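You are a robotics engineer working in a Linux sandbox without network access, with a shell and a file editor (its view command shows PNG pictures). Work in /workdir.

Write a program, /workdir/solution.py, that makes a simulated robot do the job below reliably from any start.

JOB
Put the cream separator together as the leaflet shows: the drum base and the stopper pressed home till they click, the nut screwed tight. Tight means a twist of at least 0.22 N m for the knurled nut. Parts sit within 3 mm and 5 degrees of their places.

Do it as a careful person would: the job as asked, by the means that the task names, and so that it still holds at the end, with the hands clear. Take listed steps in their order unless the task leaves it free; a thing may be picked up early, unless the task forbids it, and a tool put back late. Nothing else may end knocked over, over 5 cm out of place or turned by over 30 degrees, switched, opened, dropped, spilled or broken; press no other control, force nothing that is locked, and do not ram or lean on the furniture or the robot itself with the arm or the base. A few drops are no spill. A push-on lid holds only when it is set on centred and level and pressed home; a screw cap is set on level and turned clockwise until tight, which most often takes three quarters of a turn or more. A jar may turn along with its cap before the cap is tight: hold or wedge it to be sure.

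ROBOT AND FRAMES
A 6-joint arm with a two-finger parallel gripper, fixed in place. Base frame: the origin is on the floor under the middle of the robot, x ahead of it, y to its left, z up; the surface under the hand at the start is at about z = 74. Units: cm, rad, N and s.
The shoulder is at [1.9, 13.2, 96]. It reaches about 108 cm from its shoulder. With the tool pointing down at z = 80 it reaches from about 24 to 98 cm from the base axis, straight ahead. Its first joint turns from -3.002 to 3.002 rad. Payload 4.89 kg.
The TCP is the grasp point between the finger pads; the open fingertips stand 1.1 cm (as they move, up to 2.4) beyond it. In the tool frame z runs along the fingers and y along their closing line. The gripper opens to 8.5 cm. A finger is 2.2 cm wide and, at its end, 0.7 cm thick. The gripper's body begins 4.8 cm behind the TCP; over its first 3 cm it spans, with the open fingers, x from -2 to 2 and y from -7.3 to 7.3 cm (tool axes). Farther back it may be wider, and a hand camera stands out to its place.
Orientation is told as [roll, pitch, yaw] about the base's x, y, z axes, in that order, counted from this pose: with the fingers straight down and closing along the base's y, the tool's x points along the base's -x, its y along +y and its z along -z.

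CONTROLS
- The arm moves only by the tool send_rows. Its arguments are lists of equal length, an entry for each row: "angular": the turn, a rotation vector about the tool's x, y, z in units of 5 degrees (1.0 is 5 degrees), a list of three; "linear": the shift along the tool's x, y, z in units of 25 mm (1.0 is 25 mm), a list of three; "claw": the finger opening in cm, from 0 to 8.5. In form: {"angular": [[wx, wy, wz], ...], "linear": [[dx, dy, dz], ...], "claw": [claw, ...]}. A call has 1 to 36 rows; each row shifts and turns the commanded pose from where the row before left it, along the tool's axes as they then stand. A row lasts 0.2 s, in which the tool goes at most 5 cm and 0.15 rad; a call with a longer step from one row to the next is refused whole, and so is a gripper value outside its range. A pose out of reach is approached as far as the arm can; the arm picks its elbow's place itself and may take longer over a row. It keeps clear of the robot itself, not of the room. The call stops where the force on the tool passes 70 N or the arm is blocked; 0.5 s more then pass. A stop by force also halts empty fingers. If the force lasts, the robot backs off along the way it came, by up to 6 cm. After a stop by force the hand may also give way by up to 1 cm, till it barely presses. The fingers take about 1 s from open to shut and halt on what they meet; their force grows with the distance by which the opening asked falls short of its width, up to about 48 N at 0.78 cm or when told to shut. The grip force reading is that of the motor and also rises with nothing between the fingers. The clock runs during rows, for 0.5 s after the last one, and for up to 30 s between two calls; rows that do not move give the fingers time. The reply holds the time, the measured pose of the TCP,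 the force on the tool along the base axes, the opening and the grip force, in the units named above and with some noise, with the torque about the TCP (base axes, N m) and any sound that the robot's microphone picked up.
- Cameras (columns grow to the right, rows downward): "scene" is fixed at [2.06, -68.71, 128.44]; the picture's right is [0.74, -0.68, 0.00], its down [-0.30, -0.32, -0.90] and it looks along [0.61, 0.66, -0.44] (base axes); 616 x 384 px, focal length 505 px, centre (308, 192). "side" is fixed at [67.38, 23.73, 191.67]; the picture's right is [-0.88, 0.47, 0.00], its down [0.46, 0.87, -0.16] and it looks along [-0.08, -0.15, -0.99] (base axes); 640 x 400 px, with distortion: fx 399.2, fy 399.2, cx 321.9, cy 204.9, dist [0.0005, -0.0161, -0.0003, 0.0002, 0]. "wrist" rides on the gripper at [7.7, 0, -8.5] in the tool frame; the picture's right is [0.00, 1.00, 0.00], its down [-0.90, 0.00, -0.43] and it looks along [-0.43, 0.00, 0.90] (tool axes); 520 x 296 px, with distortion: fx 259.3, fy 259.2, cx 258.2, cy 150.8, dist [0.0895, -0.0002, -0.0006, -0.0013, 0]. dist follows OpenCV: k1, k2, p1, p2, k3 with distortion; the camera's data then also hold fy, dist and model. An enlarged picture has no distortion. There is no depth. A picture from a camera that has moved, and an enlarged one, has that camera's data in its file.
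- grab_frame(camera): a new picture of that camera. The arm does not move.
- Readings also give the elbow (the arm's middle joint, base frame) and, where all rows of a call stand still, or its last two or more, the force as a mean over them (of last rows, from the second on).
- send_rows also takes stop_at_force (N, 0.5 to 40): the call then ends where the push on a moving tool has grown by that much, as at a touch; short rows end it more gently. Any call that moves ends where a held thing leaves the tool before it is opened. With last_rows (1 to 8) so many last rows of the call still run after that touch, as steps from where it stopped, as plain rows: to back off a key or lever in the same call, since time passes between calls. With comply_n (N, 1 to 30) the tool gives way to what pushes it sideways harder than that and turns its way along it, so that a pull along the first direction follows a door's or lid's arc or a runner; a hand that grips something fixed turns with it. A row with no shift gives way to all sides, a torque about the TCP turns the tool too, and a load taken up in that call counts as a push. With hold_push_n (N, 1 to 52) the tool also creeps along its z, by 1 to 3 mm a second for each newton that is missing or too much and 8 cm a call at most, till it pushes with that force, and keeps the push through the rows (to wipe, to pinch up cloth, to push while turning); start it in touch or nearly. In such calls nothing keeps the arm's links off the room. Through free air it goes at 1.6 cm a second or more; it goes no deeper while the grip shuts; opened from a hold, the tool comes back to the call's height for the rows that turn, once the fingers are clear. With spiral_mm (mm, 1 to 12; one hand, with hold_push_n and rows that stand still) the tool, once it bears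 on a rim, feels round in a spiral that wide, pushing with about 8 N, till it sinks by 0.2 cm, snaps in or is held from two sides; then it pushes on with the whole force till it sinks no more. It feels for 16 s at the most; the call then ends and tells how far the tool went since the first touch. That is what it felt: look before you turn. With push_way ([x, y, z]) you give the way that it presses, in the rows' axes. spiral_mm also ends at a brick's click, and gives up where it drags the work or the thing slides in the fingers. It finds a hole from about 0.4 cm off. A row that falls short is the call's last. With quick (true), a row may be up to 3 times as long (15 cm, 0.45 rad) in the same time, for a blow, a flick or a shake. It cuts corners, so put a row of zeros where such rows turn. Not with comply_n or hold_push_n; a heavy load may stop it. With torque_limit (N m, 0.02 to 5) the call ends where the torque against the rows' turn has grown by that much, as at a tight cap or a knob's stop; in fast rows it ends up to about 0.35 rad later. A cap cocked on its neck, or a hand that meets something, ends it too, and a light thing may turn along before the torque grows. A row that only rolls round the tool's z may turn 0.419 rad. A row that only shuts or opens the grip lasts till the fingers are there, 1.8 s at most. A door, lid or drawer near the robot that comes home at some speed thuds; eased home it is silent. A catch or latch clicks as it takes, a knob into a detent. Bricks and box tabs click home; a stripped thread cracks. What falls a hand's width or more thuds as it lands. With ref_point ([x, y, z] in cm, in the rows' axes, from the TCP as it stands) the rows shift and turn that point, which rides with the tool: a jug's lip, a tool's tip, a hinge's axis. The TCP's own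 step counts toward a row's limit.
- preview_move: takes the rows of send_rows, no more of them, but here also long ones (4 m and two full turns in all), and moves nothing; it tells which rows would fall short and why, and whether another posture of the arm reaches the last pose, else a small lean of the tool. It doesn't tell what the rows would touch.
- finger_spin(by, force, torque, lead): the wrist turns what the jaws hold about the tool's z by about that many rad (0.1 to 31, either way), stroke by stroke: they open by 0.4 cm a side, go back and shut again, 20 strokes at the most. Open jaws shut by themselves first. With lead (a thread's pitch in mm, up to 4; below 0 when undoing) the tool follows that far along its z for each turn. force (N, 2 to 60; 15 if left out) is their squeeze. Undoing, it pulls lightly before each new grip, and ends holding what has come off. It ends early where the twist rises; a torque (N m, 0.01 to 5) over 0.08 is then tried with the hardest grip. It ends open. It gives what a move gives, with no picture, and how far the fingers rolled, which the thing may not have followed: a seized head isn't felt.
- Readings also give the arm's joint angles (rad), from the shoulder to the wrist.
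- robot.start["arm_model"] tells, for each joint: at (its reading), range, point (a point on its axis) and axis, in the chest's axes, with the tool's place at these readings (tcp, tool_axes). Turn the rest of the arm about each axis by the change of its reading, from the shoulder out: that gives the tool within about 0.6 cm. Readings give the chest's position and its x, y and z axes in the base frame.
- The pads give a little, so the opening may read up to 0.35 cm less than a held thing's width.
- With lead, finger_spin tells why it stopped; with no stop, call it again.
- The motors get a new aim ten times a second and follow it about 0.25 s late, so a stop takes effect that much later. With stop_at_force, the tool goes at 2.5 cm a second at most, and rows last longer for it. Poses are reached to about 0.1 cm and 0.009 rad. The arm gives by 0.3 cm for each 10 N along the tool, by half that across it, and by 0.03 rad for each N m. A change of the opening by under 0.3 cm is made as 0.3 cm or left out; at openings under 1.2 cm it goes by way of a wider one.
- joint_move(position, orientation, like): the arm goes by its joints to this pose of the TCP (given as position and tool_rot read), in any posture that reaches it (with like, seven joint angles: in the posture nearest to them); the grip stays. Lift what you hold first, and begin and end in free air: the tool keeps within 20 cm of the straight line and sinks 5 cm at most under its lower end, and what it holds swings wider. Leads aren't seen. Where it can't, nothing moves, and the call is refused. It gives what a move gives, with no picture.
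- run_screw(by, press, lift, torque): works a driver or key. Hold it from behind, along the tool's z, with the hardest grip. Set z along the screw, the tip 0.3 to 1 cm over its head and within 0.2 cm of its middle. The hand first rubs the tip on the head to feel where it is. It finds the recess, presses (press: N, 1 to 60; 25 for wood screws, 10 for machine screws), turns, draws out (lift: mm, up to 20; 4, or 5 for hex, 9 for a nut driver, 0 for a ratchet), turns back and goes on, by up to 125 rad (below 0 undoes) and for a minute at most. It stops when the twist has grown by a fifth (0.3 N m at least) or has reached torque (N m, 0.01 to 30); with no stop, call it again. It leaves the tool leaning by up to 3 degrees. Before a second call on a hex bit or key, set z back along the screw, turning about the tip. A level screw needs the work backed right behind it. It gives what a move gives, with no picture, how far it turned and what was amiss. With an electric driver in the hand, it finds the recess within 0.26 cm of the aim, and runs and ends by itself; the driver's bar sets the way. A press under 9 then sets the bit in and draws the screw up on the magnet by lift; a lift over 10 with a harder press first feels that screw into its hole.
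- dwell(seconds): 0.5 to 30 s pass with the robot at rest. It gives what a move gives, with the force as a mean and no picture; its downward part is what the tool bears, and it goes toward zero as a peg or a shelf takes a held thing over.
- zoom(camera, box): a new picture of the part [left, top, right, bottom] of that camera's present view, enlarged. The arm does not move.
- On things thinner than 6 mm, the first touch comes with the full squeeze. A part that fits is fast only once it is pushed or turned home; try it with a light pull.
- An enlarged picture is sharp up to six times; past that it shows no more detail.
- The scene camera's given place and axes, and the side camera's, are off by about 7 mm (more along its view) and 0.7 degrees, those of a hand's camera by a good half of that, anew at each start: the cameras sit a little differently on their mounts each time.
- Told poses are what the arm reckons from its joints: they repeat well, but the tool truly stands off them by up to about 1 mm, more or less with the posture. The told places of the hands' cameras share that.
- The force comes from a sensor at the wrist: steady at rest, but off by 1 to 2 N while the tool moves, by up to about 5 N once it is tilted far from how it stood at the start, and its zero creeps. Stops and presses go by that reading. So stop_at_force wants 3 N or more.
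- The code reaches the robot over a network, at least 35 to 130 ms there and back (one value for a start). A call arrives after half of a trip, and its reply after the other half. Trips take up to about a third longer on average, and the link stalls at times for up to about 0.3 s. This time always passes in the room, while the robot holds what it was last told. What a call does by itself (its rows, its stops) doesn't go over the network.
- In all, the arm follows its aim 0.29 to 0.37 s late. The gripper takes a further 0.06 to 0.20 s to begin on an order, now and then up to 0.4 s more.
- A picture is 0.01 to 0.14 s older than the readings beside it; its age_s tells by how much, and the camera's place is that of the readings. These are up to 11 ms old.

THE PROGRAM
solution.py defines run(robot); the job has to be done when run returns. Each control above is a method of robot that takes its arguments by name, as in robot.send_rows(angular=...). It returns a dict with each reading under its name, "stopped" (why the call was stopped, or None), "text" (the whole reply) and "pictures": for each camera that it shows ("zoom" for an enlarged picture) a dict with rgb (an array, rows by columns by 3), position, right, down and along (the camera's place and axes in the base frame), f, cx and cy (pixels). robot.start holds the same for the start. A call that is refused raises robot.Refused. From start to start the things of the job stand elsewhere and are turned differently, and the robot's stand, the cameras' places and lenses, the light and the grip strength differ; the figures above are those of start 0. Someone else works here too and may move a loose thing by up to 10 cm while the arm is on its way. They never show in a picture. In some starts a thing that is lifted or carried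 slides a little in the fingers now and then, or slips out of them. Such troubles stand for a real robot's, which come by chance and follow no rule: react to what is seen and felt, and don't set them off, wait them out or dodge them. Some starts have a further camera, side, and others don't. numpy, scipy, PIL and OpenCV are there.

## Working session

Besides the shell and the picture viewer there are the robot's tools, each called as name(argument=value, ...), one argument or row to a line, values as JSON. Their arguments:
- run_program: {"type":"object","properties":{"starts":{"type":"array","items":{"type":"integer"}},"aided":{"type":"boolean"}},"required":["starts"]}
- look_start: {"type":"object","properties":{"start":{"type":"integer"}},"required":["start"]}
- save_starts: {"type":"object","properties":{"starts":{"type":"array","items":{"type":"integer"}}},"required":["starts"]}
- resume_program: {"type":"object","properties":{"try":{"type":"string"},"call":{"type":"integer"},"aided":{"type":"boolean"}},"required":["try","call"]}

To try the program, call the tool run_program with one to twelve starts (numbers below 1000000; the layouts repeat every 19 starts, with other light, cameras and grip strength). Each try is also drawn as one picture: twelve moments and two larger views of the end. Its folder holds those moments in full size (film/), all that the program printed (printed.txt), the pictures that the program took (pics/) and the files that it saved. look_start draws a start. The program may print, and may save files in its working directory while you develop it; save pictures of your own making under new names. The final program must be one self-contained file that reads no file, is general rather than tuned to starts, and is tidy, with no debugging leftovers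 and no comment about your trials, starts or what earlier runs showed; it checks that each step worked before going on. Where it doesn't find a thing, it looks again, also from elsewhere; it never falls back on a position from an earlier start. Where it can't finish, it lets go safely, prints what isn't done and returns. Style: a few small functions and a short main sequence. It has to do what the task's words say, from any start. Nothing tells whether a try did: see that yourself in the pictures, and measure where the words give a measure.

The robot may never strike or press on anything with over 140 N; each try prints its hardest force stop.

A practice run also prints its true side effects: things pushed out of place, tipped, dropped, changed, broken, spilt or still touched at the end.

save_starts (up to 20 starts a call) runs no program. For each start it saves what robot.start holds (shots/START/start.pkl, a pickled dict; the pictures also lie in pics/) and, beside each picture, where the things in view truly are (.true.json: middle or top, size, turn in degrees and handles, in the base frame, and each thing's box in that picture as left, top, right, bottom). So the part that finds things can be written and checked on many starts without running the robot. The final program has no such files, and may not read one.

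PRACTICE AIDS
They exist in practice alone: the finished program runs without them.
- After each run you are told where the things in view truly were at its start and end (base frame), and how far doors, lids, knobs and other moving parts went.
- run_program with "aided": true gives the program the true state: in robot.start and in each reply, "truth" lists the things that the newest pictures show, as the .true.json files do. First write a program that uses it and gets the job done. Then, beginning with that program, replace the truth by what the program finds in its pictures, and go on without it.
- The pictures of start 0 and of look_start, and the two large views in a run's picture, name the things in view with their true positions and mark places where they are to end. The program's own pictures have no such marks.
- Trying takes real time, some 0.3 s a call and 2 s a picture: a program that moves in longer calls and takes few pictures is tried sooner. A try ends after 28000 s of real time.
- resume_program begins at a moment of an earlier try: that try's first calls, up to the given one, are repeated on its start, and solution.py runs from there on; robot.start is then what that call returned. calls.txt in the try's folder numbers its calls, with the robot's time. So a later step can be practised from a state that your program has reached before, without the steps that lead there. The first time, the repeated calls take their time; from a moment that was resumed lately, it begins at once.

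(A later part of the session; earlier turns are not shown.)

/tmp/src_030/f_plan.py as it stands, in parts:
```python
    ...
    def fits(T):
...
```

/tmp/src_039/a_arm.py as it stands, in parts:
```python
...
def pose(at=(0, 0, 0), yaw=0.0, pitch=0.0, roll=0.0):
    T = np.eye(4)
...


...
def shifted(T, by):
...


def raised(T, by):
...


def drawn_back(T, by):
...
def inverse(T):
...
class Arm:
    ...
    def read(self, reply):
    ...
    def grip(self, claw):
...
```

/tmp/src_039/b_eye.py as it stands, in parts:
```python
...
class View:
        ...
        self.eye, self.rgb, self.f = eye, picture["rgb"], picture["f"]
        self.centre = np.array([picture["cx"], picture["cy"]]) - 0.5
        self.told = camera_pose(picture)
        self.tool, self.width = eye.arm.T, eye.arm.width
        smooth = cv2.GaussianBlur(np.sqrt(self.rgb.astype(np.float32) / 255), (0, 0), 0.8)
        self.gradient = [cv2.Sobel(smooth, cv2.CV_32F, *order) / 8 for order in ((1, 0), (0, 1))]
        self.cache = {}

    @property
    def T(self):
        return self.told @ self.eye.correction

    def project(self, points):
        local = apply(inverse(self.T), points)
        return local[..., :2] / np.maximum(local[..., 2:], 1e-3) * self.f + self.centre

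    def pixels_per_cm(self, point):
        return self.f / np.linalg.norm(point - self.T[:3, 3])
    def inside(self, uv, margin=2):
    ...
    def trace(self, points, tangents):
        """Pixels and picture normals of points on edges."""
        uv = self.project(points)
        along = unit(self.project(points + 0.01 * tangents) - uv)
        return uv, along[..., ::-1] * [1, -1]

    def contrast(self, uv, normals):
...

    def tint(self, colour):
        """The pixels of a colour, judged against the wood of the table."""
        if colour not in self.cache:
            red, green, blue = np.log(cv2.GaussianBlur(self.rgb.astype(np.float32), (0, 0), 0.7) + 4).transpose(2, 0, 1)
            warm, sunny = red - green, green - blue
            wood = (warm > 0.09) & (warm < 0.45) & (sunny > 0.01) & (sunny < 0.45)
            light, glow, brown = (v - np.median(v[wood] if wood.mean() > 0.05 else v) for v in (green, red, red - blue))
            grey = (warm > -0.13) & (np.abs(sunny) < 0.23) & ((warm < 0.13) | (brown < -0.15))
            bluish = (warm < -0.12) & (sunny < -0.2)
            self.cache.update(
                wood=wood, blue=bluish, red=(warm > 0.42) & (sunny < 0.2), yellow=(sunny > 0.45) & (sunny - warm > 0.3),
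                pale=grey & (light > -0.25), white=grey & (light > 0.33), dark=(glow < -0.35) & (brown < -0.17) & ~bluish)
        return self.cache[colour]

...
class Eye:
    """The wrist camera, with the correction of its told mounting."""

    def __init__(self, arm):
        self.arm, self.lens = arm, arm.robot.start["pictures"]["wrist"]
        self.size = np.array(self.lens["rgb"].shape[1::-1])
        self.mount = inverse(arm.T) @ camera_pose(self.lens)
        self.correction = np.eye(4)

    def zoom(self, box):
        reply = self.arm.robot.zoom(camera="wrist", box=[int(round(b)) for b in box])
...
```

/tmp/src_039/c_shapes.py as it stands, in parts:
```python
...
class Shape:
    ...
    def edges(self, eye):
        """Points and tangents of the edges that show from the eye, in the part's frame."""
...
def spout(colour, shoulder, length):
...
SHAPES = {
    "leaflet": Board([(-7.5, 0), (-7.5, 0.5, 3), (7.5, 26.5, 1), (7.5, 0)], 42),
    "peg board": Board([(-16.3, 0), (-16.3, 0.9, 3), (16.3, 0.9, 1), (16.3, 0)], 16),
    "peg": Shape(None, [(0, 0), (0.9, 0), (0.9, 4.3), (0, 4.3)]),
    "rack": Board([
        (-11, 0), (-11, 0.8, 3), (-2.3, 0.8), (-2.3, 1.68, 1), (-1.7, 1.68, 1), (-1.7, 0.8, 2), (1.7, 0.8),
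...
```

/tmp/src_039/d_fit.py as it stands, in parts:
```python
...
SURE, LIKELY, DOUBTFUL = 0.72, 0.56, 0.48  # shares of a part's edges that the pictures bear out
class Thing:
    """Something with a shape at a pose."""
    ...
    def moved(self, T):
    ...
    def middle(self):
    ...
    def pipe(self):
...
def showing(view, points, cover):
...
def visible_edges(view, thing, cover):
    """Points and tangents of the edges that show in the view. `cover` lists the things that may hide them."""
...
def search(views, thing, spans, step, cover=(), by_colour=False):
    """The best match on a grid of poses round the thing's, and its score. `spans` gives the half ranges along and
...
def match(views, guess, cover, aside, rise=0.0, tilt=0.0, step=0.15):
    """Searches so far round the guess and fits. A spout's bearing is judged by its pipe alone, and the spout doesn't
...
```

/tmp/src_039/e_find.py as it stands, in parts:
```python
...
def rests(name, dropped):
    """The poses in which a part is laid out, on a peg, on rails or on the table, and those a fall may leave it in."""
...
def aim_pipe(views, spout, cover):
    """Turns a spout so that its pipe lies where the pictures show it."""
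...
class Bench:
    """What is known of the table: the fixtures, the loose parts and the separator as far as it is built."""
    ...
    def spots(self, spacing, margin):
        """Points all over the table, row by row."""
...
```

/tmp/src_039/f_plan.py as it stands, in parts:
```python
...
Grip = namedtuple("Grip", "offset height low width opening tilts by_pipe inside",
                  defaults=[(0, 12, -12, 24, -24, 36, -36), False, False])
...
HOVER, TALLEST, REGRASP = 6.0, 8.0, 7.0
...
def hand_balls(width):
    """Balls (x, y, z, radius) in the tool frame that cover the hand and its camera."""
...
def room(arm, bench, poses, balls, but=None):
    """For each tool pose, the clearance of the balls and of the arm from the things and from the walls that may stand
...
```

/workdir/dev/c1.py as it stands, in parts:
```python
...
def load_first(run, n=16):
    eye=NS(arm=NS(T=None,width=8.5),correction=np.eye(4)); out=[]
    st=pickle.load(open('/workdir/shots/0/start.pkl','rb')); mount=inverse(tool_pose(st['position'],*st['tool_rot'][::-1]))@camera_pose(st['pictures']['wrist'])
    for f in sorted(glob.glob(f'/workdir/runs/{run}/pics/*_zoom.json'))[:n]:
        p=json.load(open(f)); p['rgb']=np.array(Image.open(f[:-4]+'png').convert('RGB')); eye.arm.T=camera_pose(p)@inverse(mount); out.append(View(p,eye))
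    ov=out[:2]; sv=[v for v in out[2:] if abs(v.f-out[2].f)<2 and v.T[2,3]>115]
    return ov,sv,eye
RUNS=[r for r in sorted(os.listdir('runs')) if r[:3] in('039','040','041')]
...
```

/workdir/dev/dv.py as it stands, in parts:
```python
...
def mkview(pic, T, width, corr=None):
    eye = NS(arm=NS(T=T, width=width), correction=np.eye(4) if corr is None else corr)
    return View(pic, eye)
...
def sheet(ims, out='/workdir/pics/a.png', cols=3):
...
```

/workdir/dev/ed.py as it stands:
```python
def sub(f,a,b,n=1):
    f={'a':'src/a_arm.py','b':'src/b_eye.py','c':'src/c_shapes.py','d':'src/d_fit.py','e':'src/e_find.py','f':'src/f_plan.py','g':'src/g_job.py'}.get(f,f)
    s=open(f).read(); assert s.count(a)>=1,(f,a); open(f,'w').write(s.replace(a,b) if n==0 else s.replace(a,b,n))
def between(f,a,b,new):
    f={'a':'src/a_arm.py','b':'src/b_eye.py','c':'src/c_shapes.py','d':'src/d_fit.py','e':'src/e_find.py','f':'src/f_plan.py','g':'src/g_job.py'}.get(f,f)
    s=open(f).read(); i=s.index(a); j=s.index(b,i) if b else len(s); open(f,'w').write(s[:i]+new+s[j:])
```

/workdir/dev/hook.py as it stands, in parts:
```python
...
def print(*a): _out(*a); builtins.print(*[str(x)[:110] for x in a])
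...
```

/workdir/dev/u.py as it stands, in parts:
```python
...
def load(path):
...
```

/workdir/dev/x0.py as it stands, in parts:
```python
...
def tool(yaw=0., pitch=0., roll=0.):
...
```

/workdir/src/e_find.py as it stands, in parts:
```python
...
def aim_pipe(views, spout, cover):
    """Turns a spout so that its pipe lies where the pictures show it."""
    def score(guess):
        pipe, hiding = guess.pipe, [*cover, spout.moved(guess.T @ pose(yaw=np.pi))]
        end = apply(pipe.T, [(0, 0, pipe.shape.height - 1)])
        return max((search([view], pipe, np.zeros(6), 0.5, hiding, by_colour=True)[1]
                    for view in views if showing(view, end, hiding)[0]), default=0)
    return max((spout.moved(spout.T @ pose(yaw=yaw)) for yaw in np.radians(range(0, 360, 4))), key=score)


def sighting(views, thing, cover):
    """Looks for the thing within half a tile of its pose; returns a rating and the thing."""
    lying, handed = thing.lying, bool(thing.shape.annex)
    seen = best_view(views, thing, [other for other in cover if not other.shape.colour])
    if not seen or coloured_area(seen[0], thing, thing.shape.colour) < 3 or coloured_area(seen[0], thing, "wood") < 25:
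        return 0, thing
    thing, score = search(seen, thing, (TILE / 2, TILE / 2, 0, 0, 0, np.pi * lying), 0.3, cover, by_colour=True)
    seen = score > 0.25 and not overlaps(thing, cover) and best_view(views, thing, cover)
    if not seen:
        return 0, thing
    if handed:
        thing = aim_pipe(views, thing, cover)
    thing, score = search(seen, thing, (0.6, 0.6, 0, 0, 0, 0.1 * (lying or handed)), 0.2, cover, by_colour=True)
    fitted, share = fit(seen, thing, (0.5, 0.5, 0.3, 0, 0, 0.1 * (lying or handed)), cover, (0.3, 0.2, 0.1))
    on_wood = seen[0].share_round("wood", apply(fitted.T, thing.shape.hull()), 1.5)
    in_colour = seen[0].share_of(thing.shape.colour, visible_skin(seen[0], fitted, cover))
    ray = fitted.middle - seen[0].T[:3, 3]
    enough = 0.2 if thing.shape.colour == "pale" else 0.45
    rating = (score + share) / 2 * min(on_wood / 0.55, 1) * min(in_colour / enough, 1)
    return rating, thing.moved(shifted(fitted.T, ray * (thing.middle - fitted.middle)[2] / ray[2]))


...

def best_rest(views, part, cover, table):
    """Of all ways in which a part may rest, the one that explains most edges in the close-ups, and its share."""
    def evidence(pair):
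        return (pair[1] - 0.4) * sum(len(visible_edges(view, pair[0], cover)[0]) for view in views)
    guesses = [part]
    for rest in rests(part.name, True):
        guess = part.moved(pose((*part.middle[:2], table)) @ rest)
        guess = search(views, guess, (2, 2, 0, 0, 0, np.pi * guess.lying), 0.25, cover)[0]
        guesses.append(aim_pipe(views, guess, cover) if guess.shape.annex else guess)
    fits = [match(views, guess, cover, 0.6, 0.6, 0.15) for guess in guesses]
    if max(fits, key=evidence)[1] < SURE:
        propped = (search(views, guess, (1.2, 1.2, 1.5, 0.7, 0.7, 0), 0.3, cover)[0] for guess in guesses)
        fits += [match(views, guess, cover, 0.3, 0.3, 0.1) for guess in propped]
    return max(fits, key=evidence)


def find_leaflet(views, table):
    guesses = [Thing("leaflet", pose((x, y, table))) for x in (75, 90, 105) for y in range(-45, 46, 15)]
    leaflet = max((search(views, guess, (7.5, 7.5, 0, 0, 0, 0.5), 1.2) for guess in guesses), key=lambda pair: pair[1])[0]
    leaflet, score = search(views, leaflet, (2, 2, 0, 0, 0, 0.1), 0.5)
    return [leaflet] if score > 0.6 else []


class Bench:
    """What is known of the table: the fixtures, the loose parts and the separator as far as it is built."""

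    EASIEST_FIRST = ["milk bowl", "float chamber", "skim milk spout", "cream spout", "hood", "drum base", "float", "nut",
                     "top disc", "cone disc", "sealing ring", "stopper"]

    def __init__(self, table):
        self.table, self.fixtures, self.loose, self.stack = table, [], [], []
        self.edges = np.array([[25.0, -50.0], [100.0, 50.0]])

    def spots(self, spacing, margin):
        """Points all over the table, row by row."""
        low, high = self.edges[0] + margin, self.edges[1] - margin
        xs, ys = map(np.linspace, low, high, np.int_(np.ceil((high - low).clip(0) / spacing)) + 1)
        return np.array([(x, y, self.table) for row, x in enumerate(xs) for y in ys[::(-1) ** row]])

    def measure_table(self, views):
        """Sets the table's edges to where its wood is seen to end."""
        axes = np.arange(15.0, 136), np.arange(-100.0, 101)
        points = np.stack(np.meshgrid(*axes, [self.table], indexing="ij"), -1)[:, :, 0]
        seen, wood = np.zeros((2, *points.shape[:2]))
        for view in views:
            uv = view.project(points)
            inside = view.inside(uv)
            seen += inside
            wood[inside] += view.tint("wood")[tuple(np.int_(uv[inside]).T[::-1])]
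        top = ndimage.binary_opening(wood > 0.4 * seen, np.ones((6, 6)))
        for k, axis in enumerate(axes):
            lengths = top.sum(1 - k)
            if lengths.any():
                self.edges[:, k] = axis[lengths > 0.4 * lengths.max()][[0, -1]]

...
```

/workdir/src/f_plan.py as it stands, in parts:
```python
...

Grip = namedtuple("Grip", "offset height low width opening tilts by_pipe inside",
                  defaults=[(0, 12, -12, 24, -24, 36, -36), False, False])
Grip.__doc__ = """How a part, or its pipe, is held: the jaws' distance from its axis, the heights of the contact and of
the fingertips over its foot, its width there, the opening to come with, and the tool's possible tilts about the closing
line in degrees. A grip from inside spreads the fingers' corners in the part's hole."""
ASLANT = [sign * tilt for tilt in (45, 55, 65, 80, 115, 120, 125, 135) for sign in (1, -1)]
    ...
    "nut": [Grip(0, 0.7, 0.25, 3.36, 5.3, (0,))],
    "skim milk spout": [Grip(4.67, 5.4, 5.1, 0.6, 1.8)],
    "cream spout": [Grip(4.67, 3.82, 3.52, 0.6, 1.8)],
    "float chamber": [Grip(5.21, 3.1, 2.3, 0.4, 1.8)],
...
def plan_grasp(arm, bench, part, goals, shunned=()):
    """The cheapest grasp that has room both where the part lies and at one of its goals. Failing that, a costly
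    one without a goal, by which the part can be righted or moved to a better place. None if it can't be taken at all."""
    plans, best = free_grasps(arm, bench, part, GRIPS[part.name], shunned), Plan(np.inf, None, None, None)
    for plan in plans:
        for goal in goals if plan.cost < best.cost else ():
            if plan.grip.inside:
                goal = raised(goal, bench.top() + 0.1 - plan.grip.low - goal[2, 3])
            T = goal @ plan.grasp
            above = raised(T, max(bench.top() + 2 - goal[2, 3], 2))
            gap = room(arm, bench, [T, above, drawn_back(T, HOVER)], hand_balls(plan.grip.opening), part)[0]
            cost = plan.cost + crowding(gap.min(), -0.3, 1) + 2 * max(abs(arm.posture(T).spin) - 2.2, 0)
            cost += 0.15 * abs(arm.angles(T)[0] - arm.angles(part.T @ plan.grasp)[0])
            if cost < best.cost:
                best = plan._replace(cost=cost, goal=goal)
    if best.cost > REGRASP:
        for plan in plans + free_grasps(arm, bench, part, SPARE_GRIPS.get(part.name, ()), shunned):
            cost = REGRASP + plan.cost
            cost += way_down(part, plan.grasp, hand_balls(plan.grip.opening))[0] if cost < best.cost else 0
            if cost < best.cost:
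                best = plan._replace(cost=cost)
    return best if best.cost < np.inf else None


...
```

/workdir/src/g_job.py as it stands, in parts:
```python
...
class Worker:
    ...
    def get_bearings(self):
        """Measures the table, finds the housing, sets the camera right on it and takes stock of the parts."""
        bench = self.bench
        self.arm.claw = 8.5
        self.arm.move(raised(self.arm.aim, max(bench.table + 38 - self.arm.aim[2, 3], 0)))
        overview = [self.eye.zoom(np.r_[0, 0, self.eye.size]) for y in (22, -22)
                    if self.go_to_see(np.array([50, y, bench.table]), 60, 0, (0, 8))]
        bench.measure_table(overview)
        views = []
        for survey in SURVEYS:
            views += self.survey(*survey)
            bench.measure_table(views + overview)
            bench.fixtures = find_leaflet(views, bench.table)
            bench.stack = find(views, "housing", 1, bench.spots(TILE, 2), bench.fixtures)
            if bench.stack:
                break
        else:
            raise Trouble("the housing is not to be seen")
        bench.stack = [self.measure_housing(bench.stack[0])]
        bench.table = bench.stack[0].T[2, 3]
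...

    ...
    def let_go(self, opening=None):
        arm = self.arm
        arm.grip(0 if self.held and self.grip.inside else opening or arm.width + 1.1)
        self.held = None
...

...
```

run_program(
  starts=[112,116],
)

```text
start 112: the program ran to its end; ended at 544 s after 239 calls; force stops 0; side effects: none; picture: runs/048_start112/film.png
truly, at the start (base frame, cm): sealing ring middle [82.0, 26.6, 75.9], turned -82.0 degrees; cone disc middle [58.7, 32.0, 77.1], turned -84.0 degrees; cone disc middle [59.6, 23.5, 77.1], turned -84.0 degrees; cone disc middle [60.5, 15.1, 77.1], turned -84.0 degrees; cone disc middle [61.5, 6.7, 77.1], turned -84.0 degrees; cone disc middle [67.1, 32.9, 77.1], turned -84.0 degrees; cone disc middle [68.0, 24.5, 77.1], turned -84.0 degrees; cone disc middle [69.0, 16.0, 77.1], turned -84.0 degrees; top disc middle [69.9, 7.6, 77.5], turned -84.0 degrees; drum hood middle [82.1, 14.1, 77.0], turned -67.0 degrees; skim milk spout middle [65.8, -29.5, 76.9], turned -42.0 degrees; cream spout middle [69.6, -49.7, 76.1], turned -54.0 degrees; float chamber middle [90.6, -23.9, 75.9], turned 15.0 degrees; yellow float middle [93.2, -7.3, 74.8], turned 154.0 degrees; milk bowl middle [97.8, -48.6, 77.5], turned -65.0 degrees; drum base middle [59.6, -12.8, 77.9], turned 45.0 degrees
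truly, at the end (base frame, cm): sealing ring middle [82.0, 26.6, 75.9], turned -82.0 degrees; cone disc middle [58.7, 32.0, 77.1], turned -84.0 degrees; cone disc middle [59.6, 23.5, 77.1], turned -84.0 degrees; cone disc middle [60.5, 15.1, 77.1], turned -84.0 degrees; cone disc middle [61.5, 6.7, 77.1], turned -84.0 degrees; cone disc middle [67.1, 32.9, 77.1], turned -84.0 degrees; cone disc middle [68.0, 24.5, 77.1], turned -84.0 degrees; cone disc middle [69.0, 16.0, 77.1], turned -84.0 degrees; top disc middle [69.9, 7.6, 77.5], turned -84.0 degrees; drum hood middle [82.1, 14.1, 77.0], turned -67.0 degrees; skim milk spout middle [64.7, -30.4, 76.9], turned -25.0 degrees; cream spout middle [69.6, -49.7, 76.1], turned -54.0 degrees; float chamber middle [90.6, -23.9, 75.9], turned 15.0 degrees; yellow float middle [93.2, -7.3, 74.8], turned 154.0 degrees; milk bowl middle [97.8, -48.6, 77.5], turned -65.0 degrees; drum base middle [59.6, -12.8, 77.9], turned 45.0 degrees
wall ok [0.01, 0.05, -0.07] [-0.4, 0.1, -0.0]
pipe ok [0.02, -0.01, -0.0] [-0.2, 0.1, 0.1]
collar ok [-0.03, 0.03, 0.02] [-0.7, 0.1, 0.0]
wall ok [-0.0, 0.06, -0.04] [-0.3, 0.0, 0.0]
pipe ok [-0.08, -0.23, 0.19] [2.7, -1.5, 3.0]
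collar TROUBLE the arm was stopped on its way: stopped in row 12: the held thing left the tool; the commanded pose is now the
wall ok [0.04, 0.01, 0.01] [0.3, 0.0, -0.0]
pipe ok [0.0, 0.03, -0.0] [-0.1, 0.1, -0.0]
collar ok [0.0, 0.01, -0.04] [-0.1, 0.0, -0.0]

start 116: the program ran to its end; ended at 613 s after 251 calls; force stops 0; side effects: none; picture: runs/048_start116/film.png
truly, at the start (base frame, cm): sealing ring middle [60.7, 22.4, 75.9], turned -88.0 degrees; cone disc middle [41.5, 29.5, 77.1], turned -97.0 degrees; cone disc middle [40.5, 21.0, 77.1], turned -97.0 degrees; cone disc middle [39.5, 12.6, 77.1], turned -97.0 degrees; cone disc middle [38.5, 4.2, 77.1], turned -97.0 degrees; cone disc middle [49.9, 28.5, 77.1], turned -97.0 degrees; cone disc middle [48.9, 20.0, 77.1], turned -97.0 degrees; cone disc middle [47.9, 11.6, 77.1], turned -97.0 degrees; top disc middle [46.9, 3.1, 77.5], turned -97.0 degrees; drum hood middle [65.5, -17.0, 77.0], turned 125.0 degrees; skim milk spout middle [39.1, -14.1, 76.9], turned 131.0 degrees; cream spout middle [44.9, -39.1, 76.1], turned 4.0 degrees; float chamber middle [61.1, -30.1, 75.9], turned 10.0 degrees; yellow float middle [78.7, -23.0, 74.8], turned 49.0 degrees; milk bowl middle [67.4, -48.5, 77.5], turned -25.0 degrees; drum base middle [61.7, 7.3, 77.9], turned -85.0 degrees
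truly, at the end (base frame, cm): sealing ring middle [60.7, 22.4, 75.9], turned -88.0 degrees; cone disc middle [41.5, 29.5, 77.1], turned -97.0 degrees; cone disc middle [40.5, 21.0, 77.1], turned -97.0 degrees; cone disc middle [39.5, 12.6, 77.1], turned -97.0 degrees; cone disc middle [38.5, 4.2, 77.1], turned -97.0 degrees; cone disc middle [49.9, 28.5, 77.1], turned -97.0 degrees; cone disc middle [48.9, 20.0, 77.1], turned -97.0 degrees; cone disc middle [47.9, 11.6, 77.1], turned -97.0 degrees; top disc middle [46.9, 3.1, 77.5], turned -97.0 degrees; drum hood middle [65.5, -17.0, 77.0], turned 125.0 degrees; skim milk spout middle [38.5, -23.1, 76.9], turned -156.0 degrees; cream spout middle [44.9, -39.1, 76.1], turned 4.0 degrees; float chamber middle [61.1, -30.1, 75.9], turned 10.0 degrees; yellow float middle [78.7, -23.0, 74.8], turned 49.0 degrees; milk bowl middle [67.4, -48.5, 77.5], turned -25.0 degrees; drum base middle [61.7, 7.3, 77.9], turned -85.0 degrees
wall ok [0.03, 0.03, -0.04] [-0.4, 0.0, -0.0]
pipe ok [0.05, 0.07, 0.11] [-3.4, 1.4, 0.6]
collar TROUBLE the arm was stopped on its way: stopped in row 4: the held thing left the tool; the commanded pose is now the 
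wall ok [0.03, -0.05, -0.1] [0.7, -0.0, -0.0]
pipe ok [-0.06, 0.04, -0.02] [-0.4, -0.2, -0.2]
collar ok [0.03, -0.03, 0.03] [-0.2, 0.1, 0.0]
wall ok [-0.1, 0.04, 0.16] [-0.4, -1.3, -0.2]
pipe ok [-0.05, 0.09, -0.18] [-0.7, 0.5, -0.2]
collar ok [0.02, -0.03, 0.0] [0.4, 0.1, 0.0]
```

```bash
cd /workdir; for s in 112 116; do grep -v calibrate runs/048_start$s/notes.txt | grep "grip\|hold" | cut -c1-150; echo; done; python3 mont.py pics/a.png 4 0.8 $(ls runs/048_start112/d0*.jpg | head -8)
```

```text
#2 hold skim milk spout 0.91 d [-0.11, -0.09, 0.06] rot [0.2, 0.6, 0.8]
wall grip 47.0 w 1.12 df [0.76, 0.33, -1.41] [0.02, -0.07, -0.04]
#3 hold skim milk spout 0.89 d [-0.05, 0.0, 0.07] rot [0.0, 0.4, 0.0]
#5 hold skim milk spout 0.81 d [0.03, 0.02, -0.0] rot [-0.1, 0.4, -0.0]
pipe grip 47.3 w 1.77 df [0.03, 0.05, -0.67] [-0.02, -0.08, -0.03]
#6 hold skim milk spout 0.81 d [-0.02, 0.01, 0.01] rot [0.2, -0.1, -0.2]
#8 hold skim milk spout 0.90 d [-0.11, 0.06, 0.01] rot [-0.4, 0.0, 0.0]
collar grip 45.3 w 0.56 df [-0.04, -0.1, -1.82] [-0.01, 0.01, -0.02]
#9 hold skim milk spout 0.87 d [0.03, 0.03, -0.01] rot [0.7, -0.1, 0.0]
#11 hold skim milk spout 0.94 d [-0.08, 0.2, 0.08] rot [0.9, -0.4, -0.0]
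wall grip 47.2 w 1.12 df [0.38, 0.24, -2.24] [-0.05, 0.04, -0.03]
#12 hold skim milk spout 0.94 d [0.01, 0.06, 0.04] rot [0.3, -0.0, 0.0]
#14 hold skim milk spout 0.80 d [0.02, 0.01, -0.06] rot [-0.3, 0.1, -0.0]
pipe grip 46.5 w 1.77 df [-0.03, 0.25, -1.54] [-0.06, 0.01, -0.01]
#15 hold skim milk spout 0.77 d [-0.1, -0.21, -0.2] rot [-3.2, 0.9, -2.7]
#17 hold skim milk spout 0.93 d [0.11, -0.04, 0.04] rot [-0.8, -0.3, 0.0]
collar grip 44.8 w 0.53 df [-0.07, -0.25, -1.52] [0.03, -0.03, -0.03]
#22 hold skim milk spout 0.92 d [0.1, -0.02, 0.03] rot [-0.1, -0.2, -0.0]
wall grip 46.4 w 1.21 df [0.45, -0.66, -1.14] [0.09, 0.06, -0.02]
#23 hold skim milk spout 0.90 d [-0.02, -0.04, -0.01] rot [-0.1, -0.3, 0.0]
#25 hold skim milk spout 0.82 d [-0.02, 0.01, -0.04] rot [0.2, 0.6, -0.1]
pipe grip 46.8 w 1.8 df [-0.02, -0.4, -1.52] [0.03, -0.09, -0.03]
#26 hold skim milk spout 0.83 d [0.01, 0.03, 0.0] rot [0.1, 0.0, 0.0]
#28 hold skim milk spout 0.91 d [0.03, 0.01, -0.01] rot [0.2, -0.4, -0.0]
collar grip 45.6 w 0.65 df [0.37, -0.39, -0.9] [0.04, -0.02, -0.05]
#29 hold skim milk spout 0.90 d [0.0, 0.01, 0.04] rot [0.1, -0.0, -0.0]

#2 hold skim milk spout 0.87 d [-0.16, -0.02, 0.08] rot [0.3, 0.8, 0.0]
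wall grip 40.9 w 1.17 df [0.25, -0.12, -1.32] [-0.04, -0.09, -0.02]
#3 hold skim milk spout 0.88 d [-0.04, -0.02, 0.04] rot [0.1, 0.4, -0.0]
#5 hold skim milk spout 0.97 d [0.05, -0.09, 0.1] rot [-1.3, -0.8, 0.1]
pipe grip 40.7 w 1.72 df [-1.72, 0.06, -1.05] [-0.02, -0.12, 0.0]
#6 hold skim milk spout 0.94 d [0.01, 0.05, -0.13] rot [3.2, -1.7, -0.6]
#11 hold skim milk spout 0.90 d [0.02, 0.09, 0.05] rot [0.2, 0.3, -0.8]
collar grip 39.7 w 0.55 df [-1.94, -0.46, -1.2] [-0.07, -0.11, -0.02]
#16 hold skim milk spout 0.96 d [0.06, -0.03, 0.04] rot [-0.1, -0.4, -0.5]
wall grip 40.9 w 1.21 df [-0.82, -0.06, -1.63] [-0.05, 0.06, -0.02]
#17 hold skim milk spout 0.94 d [0.03, -0.04, 0.1] rot [-0.2, -0.6, 0.0]
#19 hold skim milk spout 0.98 d [0.04, 0.02, 0.15] rot [0.3, -1.1, 0.1]
pipe grip 40.6 w 1.76 df [-1.61, -0.68, -1.08] [-0.02, -0.01, -0.03]
#20 hold skim milk spout 0.99 d [0.03, 0.06, 0.02] rot [0.4, -0.0, 0.3]
#22 hold skim milk spout 0.94 d [-0.11, 0.05, -0.01] rot [-0.0, 0.6, 0.9]
collar grip 40.0 w 0.62 df [-1.35, -0.59, -1.66] [-0.03, -0.01, -0.05]
#23 hold skim milk spout 0.93 d [-0.04, -0.02, -0.03] rot [0.2, 0.0, -0.0]
#25 hold skim milk spout 0.96 d [-0.08, 0.03, 0.04] rot [0.6, 0.5, -0.1]
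wall grip 40.3 w 1.21 df [-1.58, -0.21, -1.28] [-0.07, -0.09, -0.03]
#26 hold skim milk spout 0.94 d [0.11, 0.0, -0.16] rot [-0.0, -1.3, 0.2]
#28 hold skim milk spout 0.99 d [-0.03, 0.04, 0.11] rot [0.5, -0.5, -0.2]
pipe grip 40.9 w 1.76 df [-1.26, 0.24, -0.5] [-0.09, -0.04, -0.03]
#29 hold skim milk spout 0.78 d [-0.01, 0.1, 0.18] rot [0.4, 0.7, 0.3]
#31 hold skim milk spout 0.93 d [-0.08, -0.03, -0.08] rot [-0.3, 1.0, -1.0]
collar grip 39.6 w 0.62 df [-2.37, -0.29, -1.06] [-0.07, -0.12, -0.05]
#32 hold skim milk spout 0.92 d [-0.03, -0.02, -0.0] rot [-0.4, 0.2, -0.0]
```

View /workdir/pics/a.png

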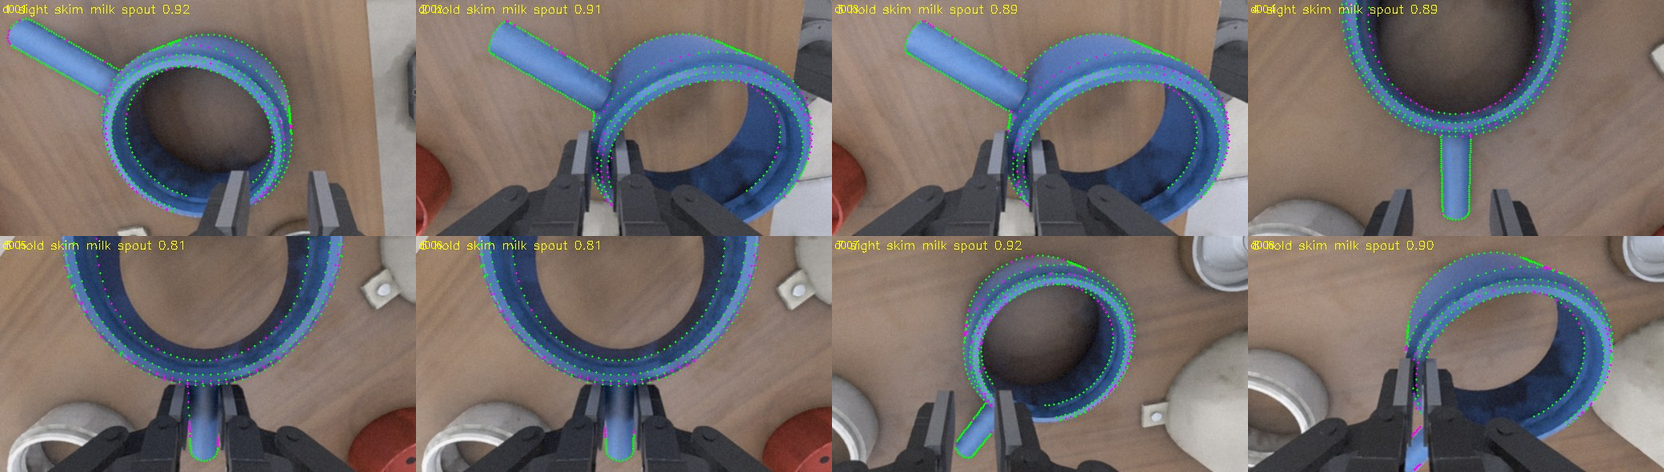

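```bash
cd /workdir && cat > dev/c3.py <<'EOF'
exec(open('dev/dv.py').read())
L=pickle.load(open('runs/047_start112/fits.pkl','rb'))
for tag,name,T,vs,cover,share,corr in L:
    if 'skim' in name:
        th=Thing(name,T); tool=vs[-1][1]; P=th.pipe.T
        rel=inverse(P)@tool@pose((0,0,6 if tag=='sight' else 0))
        print(tag,'%.2f'%share,'at',T[:3,3].round(1),'axis',T[:3,2].round(2),'pipe',P[:3,2].round(2), ('tcp in pipe',rel[:3,3].round(1).tolist(),'z',rel[:3,2].round(2).tolist(),'toolz',tool[:3,2].round(2).tolist(),'y up %.2f'%tool[2,1]) if tag!='study' else '')
EOF
python3 dev/c3.py
```

```text
sight 0.81 at [ 63.6 -27.4  74.1] axis [-0.  0.  1.] pipe [ 0.74 -0.67 -0.1 ] ('tcp in pipe', [-3.7, -4.6, -5.8], 'z', [0.99, 0.0, -0.1], 'toolz', [-0.15, 0.14, -0.98], 'y up 0.00')
study 0.86 at [ 62.7 -27.4  74.2] axis [ 0. -0.  1.] pipe [ 0.63 -0.77 -0.11] 
sight 0.91 at [ 62.8 -27.5  74.2] axis [ 0. -0.  1.] pipe [ 0.63 -0.77 -0.11] ('tcp in pipe', [-4.2, 2.2, -1.8], 'z', [0.98, 0.18, -0.0], 'toolz', [0.07, 0.19, -0.98], 'y up 0.00')
hold 0.91 at [ 62.8 -27.2  78.2] axis [ 0.01 -0.01  1.  ] pipe [ 0.59 -0.8  -0.12] ('tcp in pipe', [-4.1, 2.2, -1.8], 'z', [0.98, 0.18, 0.0], 'toolz', [0.07, 0.2, -0.98], 'y up 0.00')
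study 0.91 at [ 62.6 -33.4  79.9] axis [-0.  0. -1.] pipe [-0.98  0.16  0.11] 
sight 0.95 at [ 62.5 -33.4  79.9] axis [-0.  0. -1.] pipe [-0.98  0.16  0.11] ('tcp in pipe', [2.6, -0.0, 5.0], 'z', [-0.34, 0.0, -0.94], 'toolz', [0.89, -0.14, -0.44], 'y up 0.01')
study 0.83 at [ 62.6 -33.4  80. ] axis [-0.  0. -1.] pipe [-0.98  0.16  0.11] 
sight 0.59 at [ 61.8 -33.5  80. ] axis [-0.  0. -1.] pipe [-0.98  0.16  0.11] ('tcp in pipe', [0.6, -0.0, 4.0], 'z', [-0.38, 0.22, -0.9], 'toolz', [0.88, 0.08, -0.47], 'y up 0.50')
study 0.87 at [ 62.6 -33.4  79.9] axis [-0. -0. -1.] pipe [-0.98  0.16  0.1 ] 
study 0.90 at [ 62.6 -33.4  80. ] axis [-0.  0. -1.] pipe [-0.98  0.16  0.11] 
sight 0.76 at [ 62.4 -33.4  80. ] axis [-0.  0. -1.] pipe [-0.98  0.16  0.11] ('tcp in pipe', [4.1, 0.7, 4.9], 'z', [-0.39, -0.38, -0.84], 'toolz', [0.72, -0.5, -0.47], 'y up -0.70')
study 0.89 at [ 62.6 -33.4  79.9] axis [-0.  0. -1.] pipe [-0.98  0.16  0.11] 
sight 0.70 at [ 62.5 -33.4  79.9] axis [-0.  0. -1.] pipe [-0.98  0.16  0.11] ('tcp in pipe', [0.6, -0.5, 4.6], 'z', [-0.39, 0.39, -0.84], 'toolz', [0.84, 0.26, -0.47], 'y up 0.70')
study 0.89 at [ 62.6 -33.4  79.9] axis [-0. -0. -1.] pipe [-0.98  0.16  0.1 ] 
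hold 0.80 at [ 62.6 -33.3  83.8] axis [ 0.   -0.01 -1.  ] pipe [-0.98  0.16  0.1 ] ('tcp in pipe', [0.7, -0.7, 4.7], 'z', [-0.39, 0.39, -0.84], 'toolz', [0.84, 0.25, -0.47], 'y up 0.70')
study 0.79 at [ 72.9 -60.2  75.5] axis [ 0.15 -0.19  0.97] pipe [ 0.92 -0.24 -0.3 ] 
sight 0.91 at [ 73.  -60.1  75.5] axis [ 0.14 -0.2   0.97] pipe [ 0.91 -0.27 -0.3 ] ('tcp in pipe', [-3.7, -4.0, -8.3], 'z', [0.87, -0.2, 0.44], 'toolz', [0.13, -0.1, -0.99], 'y up 0.02')
hold 0.89 at [ 72.9 -60.   79.5] axis [ 0.16 -0.19  0.97] pipe [ 0.91 -0.28 -0.32] ('tcp in pipe', [-3.5, -4.0, -8.3], 'z', [0.86, -0.19, 0.46], 'toolz', [0.13, -0.12, -0.98], 'y up 0.02')
study 0.87 at [ 78.3 -66.4  80. ] axis [-0. -0. -1.] pipe [ 0.88 -0.47  0.1 ] 
sight 0.93 at [ 78.3 -66.5  79.9] axis [-0. -0. -1.] pipe [ 0.88 -0.47  0.1 ] ('tcp in pipe', [4.4, 4.9, -7.3], 'z', [-0.78, 0.19, 0.6], 'toolz', [0.51, -0.49, -0.71], 'y up -0.01')
hold 0.80 at [ 78.1 -66.3  83.9] axis [ 0.    0.02 -1.  ] pipe [ 0.88 -0.47  0.1 ] ('tcp in pipe', [4.5, 4.8, -7.1], 'z', [-0.76, 0.2, 0.61], 'toolz', [0.52, -0.49, -0.7], 'y up -0.00')
study 0.89 at [ 74.  -32.1  80. ] axis [ 0.  0. -1.] pipe [-0.38  0.92  0.1 ] 
sight 0.88 at [ 74.  -32.1  79.9] axis [ 0.  0. -1.] pipe [-0.37  0.92  0.1 ] ('tcp in pipe', [0.6, -0.6, 4.9], 'z', [-0.39, 0.4, -0.83], 'toolz', [0.66, -0.58, -0.47], 'y up -0.70')
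hold 0.85 at [ 74.  -32.1  83.9] axis [ 0. -0. -1.] pipe [-0.37  0.92  0.1 ] ('tcp in pipe', [0.6, -0.7, 4.7], 'z', [-0.39, 0.39, -0.84], 'toolz', [0.65, -0.59, -0.47], 'y up -0.70')
study 0.91 at [ 72.3 -25.5  79.9] axis [ 0.01  0.   -1.  ] pipe [0.88 0.47 0.11] 
sight 0.94 at [ 72.3 -25.5  79.9] axis [ 0.01  0.   -1.  ] pipe [0.88 0.47 0.11] ('tcp in pipe', [4.6, 2.9, -9.4], 'z', [-0.76, 0.5, 0.42], 'toolz', [0.68, -0.21, -0.7], 'y up 0.00')
hold 0.78 at [ 72.1 -25.5  84. ] axis [-0.    0.03 -1.  ] pipe [0.88 0.46 0.11] ('tcp in pipe', [4.6, 3.0, -9.2], 'z', [-0.75, 0.51, 0.42], 'toolz', [0.68, -0.2, -0.7], 'y up 0.00')
```

```bash
cd /workdir && cat > /tmp/e.py <<'EOF'
exec(open('dev/ed.py').read())
# colour cast
sub('b','''    def tint(self, colour):
        """The pixels of a colour, judged against the wood of the table."""
        if colour not in self.cache:
            red, green, blue = np.log(cv2.GaussianBlur(self.rgb.astype(np.float32), (0, 0), 0.7) + 4).transpose(2, 0, 1)
''','''    def tones(self):
        """The logarithms of red, green and blue."""
        return np.log(cv2.GaussianBlur(self.rgb.astype(np.float32), (0, 0), 0.7) + 4)

    def sample(self, image, points):
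        """An image's values at those of the points that are in view."""
        uv = self.project(points)
        u, v = np.round(uv[self.inside(uv)]).astype(int).T
        return image[v, u]

    def tint(self, colour):
        """The pixels of a colour, judged against the wood of the table."""
        if colour not in self.cache:
            red, green, blue = (self.tones() - self.eye.cast).transpose(2, 0, 1)
''')
sub('b','''        uv = self.project(points)
        u, v = np.round(uv[self.inside(uv)]).astype(int).T
        return self.tint(colour)[v, u].sum() / max(len(u), 1)
''','''        tinted = self.sample(self.tint(colour), points)
        return tinted.sum() / max(len(tinted), 1)
''')
sub('b','''    """The wrist camera, with the correction of its told mounting."""
''','''    """The wrist camera, with the corrections of its told mounting and of its colours."""

    WOOD = (0.18, 0, -0.13)  # the table's tones in neutral light, less its green
''')
sub('b','''        self.correction = np.eye(4)

''','''        self.correction, self.cast = np.eye(4), np.zeros(3)

    def balance(self, views, points):
        """Measures the colour cast on the table's wood, which shows at many of the points."""
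        tones = np.concatenate([view.sample(view.tones(), points) for view in views])
        tones -= tones[:, 1:2]
        self.cast = np.median(tones[tones[:, 0] > np.percentile(tones[:, 0], 75) - 0.08], 0) - self.WOOD

''')
sub('g','''        bench.measure_table(overview)
        views = []''','''        self.eye.balance(overview, bench.spots(1, 0))
        bench.measure_table(overview)
        views = []''')
# chart and strays
between('e','    def measure_table(self, views):','    @property\n    def things','''    def chart(self, views, colour, cover=()):
        """For each point of a grid on the table, the share of the views in which it shows in this colour."""
        points = np.insert(self.GRID.reshape(-1, 2), 2, self.table, axis=1)
        seen, tinted = np.zeros((2, len(points)))
        for view in views:
            shown = showing(view, points, cover)
            seen += shown
            tinted[shown] += view.sample(view.tint(colour), points[shown])
        return (tinted / np.maximum(seen, 1)).reshape(self.GRID.shape[:2])

    def measure_table(self, views):
        """Sets the table's edges to where its wood is seen to end."""
        top = ndimage.binary_opening(self.chart(views, "wood") > 0.4, np.ones((6, 6)))
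        for k, axis in enumerate((self.GRID[:, 0, 0], self.GRID[0, :, 1])):
            lengths = top.sum(1 - k)
            if lengths.any():
                self.edges[:, k] = axis[lengths > 0.4 * lengths.max()][[0, -1]]

    def strays(self, views, name):
        """Rough guesses for a part that lies askew: where most of its colour shows that no known thing accounts for."""
        shape, guesses = SHAPES[name], []
        alike = ("pale", "white") if shape.colour in ("pale", "white") else (shape.colour,)
        cover = [thing for thing in self.things if thing.shape.colour in alike or thing.name == "leaflet"]
        on_table = np.all((self.GRID > self.edges[0] + 2) & (self.GRID < self.edges[1] - 2), axis=-1)
        density = ndimage.gaussian_filter(self.chart(views, shape.colour, cover) * on_table, 0.7 * shape.bound)
        while density.max() > 0.06 and len(guesses) < 3:
            spot = self.GRID.reshape(-1, 2)[density.argmax()]
            guesses.append(Thing(name, pose((*spot, self.table))))
            density[np.linalg.norm(self.GRID - spot, axis=-1) < 2 * shape.bound] = 0
        return guesses

''')
sub('e','''"top disc", "cone disc", "sealing ring", "stopper"]
''','''"top disc", "cone disc", "sealing ring", "stopper"]
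    GRID = np.stack(np.meshgrid(np.arange(15.0, 136), np.arange(-100.0, 101), indexing="ij"), -1)
''')
between('e','def best_rest(','def find_leaflet','''def match_askew(views, guess, cover, aside, rise, tilt):
    """Like `match`, for a part that may be far off the guess and propped up on something by as much as `rise`."""
    step = np.clip(guess.shape.bound / 12, 0.25, 0.5)
    seen = search(views, guess.moved(raised(guess.T, rise / 2)), (aside, aside, rise / 2, tilt, tilt, 0), step, cover)[0]
    return match(views, aim_pipe(views, seen, cover), cover, step, step, 0.12)


def best_rest(views, part, cover, level):
    """Of all ways in which a part may rest at this level, the one that explains most edges in the views, and its share."""
    def evidence(pair):
        return (pair[1] - 0.4) * sum(len(visible_edges(view, pair[0], cover)[0]) for view in views)
    guesses = [part.moved(pose((*part.middle[:2], level)) @ rest) for rest in rests(part.name, True)]
    placed = [search(views, guess, (2.5, 2.5, 0, 0, 0, np.pi * guess.lying), 0.25, cover)[0] for guess in guesses]
    fits = [match(views, guess, cover, 0.6, 0.6, 0.15) for guess in [part, *(aim_pipe(views, p, cover) for p in placed)]]
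    if max(fits, key=evidence)[1] < SURE:
        fits += [match_askew(views, guess.moved(shifted(guess.T, (part.middle - guess.middle) * [1, 1, 0])), cover, 3, 5, 0.7)
                 for guess in placed]
    return max(fits, key=evidence)


''')
sub('e','''    """Turns a spout so that its pipe lies where the pictures show it."""''','''    """Turns a spout so that its pipe lies where the pictures show it. Other parts stay as they are."""''')
sub('e','''    return max((spout.moved(spout.T @ pose(yaw=yaw)) for yaw in np.radians(range(0, 360, 4))), key=score)
''','''    if not spout.shape.annex:
        return spout
    return max((spout.moved(spout.T @ pose(yaw=yaw)) for yaw in np.radians(range(0, 360, 4))), key=score)
''')
sub('e','''    if handed:
        thing = aim_pipe(views, thing, cover)
''','''    thing = aim_pipe(views, thing, cover)
''')
# grips
sub('f','''"offset height low width opening tilts by_pipe inside",
                  defaults=[(0, 12, -12, 24, -24, 36, -36), False, False])''','''"offset height low width opening tilts by_pipe inside play",
                  defaults=[(0, 12, -12, 24, -24, 36, -36), False, False, 1.1])''')
sub('f','''line in degrees. A grip from inside spreads the fingers' corners in the part's hole."""''','''line in degrees. A grip from inside spreads the fingers' corners in the part's hole. To let go, they open by `play`."""''')
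sub('f','[Grip(4.67, 5.4, 5.1, 0.6, 1.8)]','[Grip(4.75, 4.4, 3.9, 1.2, 2.5, play=0.6)]')
sub('f','[Grip(4.67, 3.82, 3.52, 0.6, 1.8)]','[Grip(4.75, 2.8, 1.9, 1.2, 2.5)]')
sub('f','''            gap = room(arm, bench, [T, above, drawn_back(T, HOVER)], hand_balls(plan.grip.opening), part)[0]
''','''            gap = room(arm, bench, [T, above, drawn_back(T, HOVER)], hand_balls(plan.grip.width + plan.grip.play), part)[0]
''')
sub('g','opening or arm.width + 1.1)','opening or arm.width + self.grip.play)')
EOF
python3 /tmp/e.py && sed -i 's/correction=np.eye(4) if corr is None else corr)/correction=np.eye(4) if corr is None else corr, cast=np.zeros(3))/g' dev/dv.py && sed -i 's/correction=np.eye(4)); out/correction=np.eye(4),cast=np.zeros(3)); out/' dev/c1.py && cat > dev/c4.py <<'EOF'
__name__='x'; exec(open('dev/c1.py').read())
data=pickle.load(open('/tmp/c1.pkl','rb'))
for run in RUNS:
    s=int(run.split('start')[1]); ov,sv,eye=load_first(run); b=Bench(74.); eye.WOOD=Eye.WOOD
    Eye.balance(eye,ov,b.spots(1,0)); w=np.median(data[s]['wood'],0)
    b.measure_table(ov); e0=b.edges.copy(); b.measure_table(ov+sv)
    print(s,'resid',(w[:2]-[eye.cast[0],-eye.cast[2]]).round(3),e0.T.ravel(),b.edges.T.ravel(),np.ptp(b.edges,axis=0))
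EOF
python3 dev/c4.py
```

```text
100 resid [0.164 0.088] [ 37. 103. -74.  65.] [ 37. 106. -88.  64.] [ 69. 152.]
101 resid [0.165 0.093] [ 36.  95. -70.  69.] [ 37. 106. -88.  69.] [ 69. 157.]
102 resid [0.164 0.091] [ 38.  95. -74.  64.] [ 38. 107. -91.  65.] [ 69. 156.]
103 resid [0.176 0.118] [ 48.  90. -79.  59.] [ 48. 117. -98.  60.] [ 69. 158.]
104 resid [0.166 0.091] [ 37. 103. -69.  69.] [  37.  106. -100.   69.] [ 69. 169.]
105 resid [0.168 0.102] [ 38.  84. -79.  59.] [ 38. 106. -98.  59.] [ 68. 157.]
106 resid [0.17  0.105] [ 43.  95. -69.  70.] [  43.  112. -100.   70.] [ 69. 170.]
107 resid [0.172 0.115] [ 47.  90. -80.  59.] [ 47. 115. -79.  59.] [ 68. 138.]
108 resid [0.159 0.079] [ 34. 101. -82.  74.] [ 32. 101. -99.  74.] [ 69. 173.]
109 resid [0.165 0.091] [ 38. 103. -81.  54.] [ 38. 107. -84.  54.] [ 69. 138.]
110 resid [0.168 0.095] [ 42. 103. -74.  64.] [ 42. 110. -93.  64.] [ 68. 157.]
111 resid [0.167 0.098] [ 38.  95. -82.  74.] [ 38. 106. -99.  74.] [ 68. 173.]
112 resid [0.171 0.117] [ 52.  91. -79.  59.] [ 52. 103. -79.  59.] [ 51. 138.]
113 resid [0.17  0.115] [ 48. 103. -70.  69.] [ 48. 117. -86.  69.] [ 69. 155.]
114 resid [0.163 0.091] [ 34. 101. -81.  74.] [ 33. 101. -99.  74.] [ 68. 173.]
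115 resid [0.157 0.083] [ 34. 101. -81.  74.] [ 33. 101. -98.  74.] [ 68. 172.]
116 resid [0.163 0.087] [ 34. 101. -78.  59.] [ 33. 102. -79.  60.] [ 69. 139.]
117 resid [0.16  0.088] [ 38. 103. -74.  65.] [ 38. 107. -90.  65.] [ 69. 155.]
118 resid [0.173 0.12 ] [ 47. 103. -80.  58.] [  47.  115. -100.   58.] [ 68. 158.]
```

```bash
cd /workdir && grep -h "^corr" runs/0[34]*/notes.txt | sed 's/.*edges//' | sort | uniq -c | sort -rn | head -30 | awk '{printf "%s ", $0; if (NR%3==0) print ""}' | sed 's/ t [0-9.]*//g; s/  */ /g'; cat > dev/c5.py <<'EOF'
__name__='x'; exec(open('dev/c1.py').read())
C=[];ims=[]
for run in RUNS:
    s=int(run.split('start')[1]); ov,sv,eye=load_first(run); b=Bench(74.); eye.WOOD=Eye.WOOD
    Eye.balance(eye,ov,b.spots(1,0)); C.append(eye.cast)
    if s in (100,104,108,112,113,118):
        ims.append(cv2.resize(np.uint8(255*b.chart(ov+sv,'wood')),None,fx=2,fy=2)[...,None].repeat(3,2))
print(np.mean(C,0),np.min(C,0),np.max(C,0)); sheet(ims)
EOF
python3 dev/c5.py
```

```text
 1 [-23.0, -88.0, 48.0, 70.0] 1 [-23.0, -87.0, 48.0, 70.0] 1 [-22.0, -90.0, 47.0, 70.0] 
 1 [-22.0, -89.0, 47.0, 70.0] 1 [-22.0, -87.0, 48.0, 70.0] 1 [-22.0, -87.0, 48.0, 70.0] 
 1 [-22.0, -87.0, 48.0, 70.0] 1 [-22.0, -87.0, 48.0, 70.0] 1 [-22.0, -87.0, 48.0, 70.0] 
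 1 [-22.0, -87.0, 48.0, 70.0] 1 [-22.0, -87.0, 48.0, 70.0] 1 [-22.0, -87.0, 48.0, 70.0] 
 1 [-22.0, -69.0, 29.0, 69.0] 1 [-22.0, -103.0, 47.0, 70.0] 1 [-21.0, -88.0, 48.0, 70.0] 
 1 [-21.0, -86.0, 48.0, 70.0] 1 [-21.0, -86.0, 48.0, 70.0] 1 [-21.0, -86.0, 48.0, 70.0] 
 1 [-21.0, -70.0, 48.0, 70.0] 1 [-21.0, -105.0, 48.0, 70.0] 1 [-21.0, -104.0, 48.0, 70.0] 
[ 0.00472111  0.         -0.02951324] [-0.06629627  0.         -0.09095299] [0.0515197 0.        0.0373844]
```

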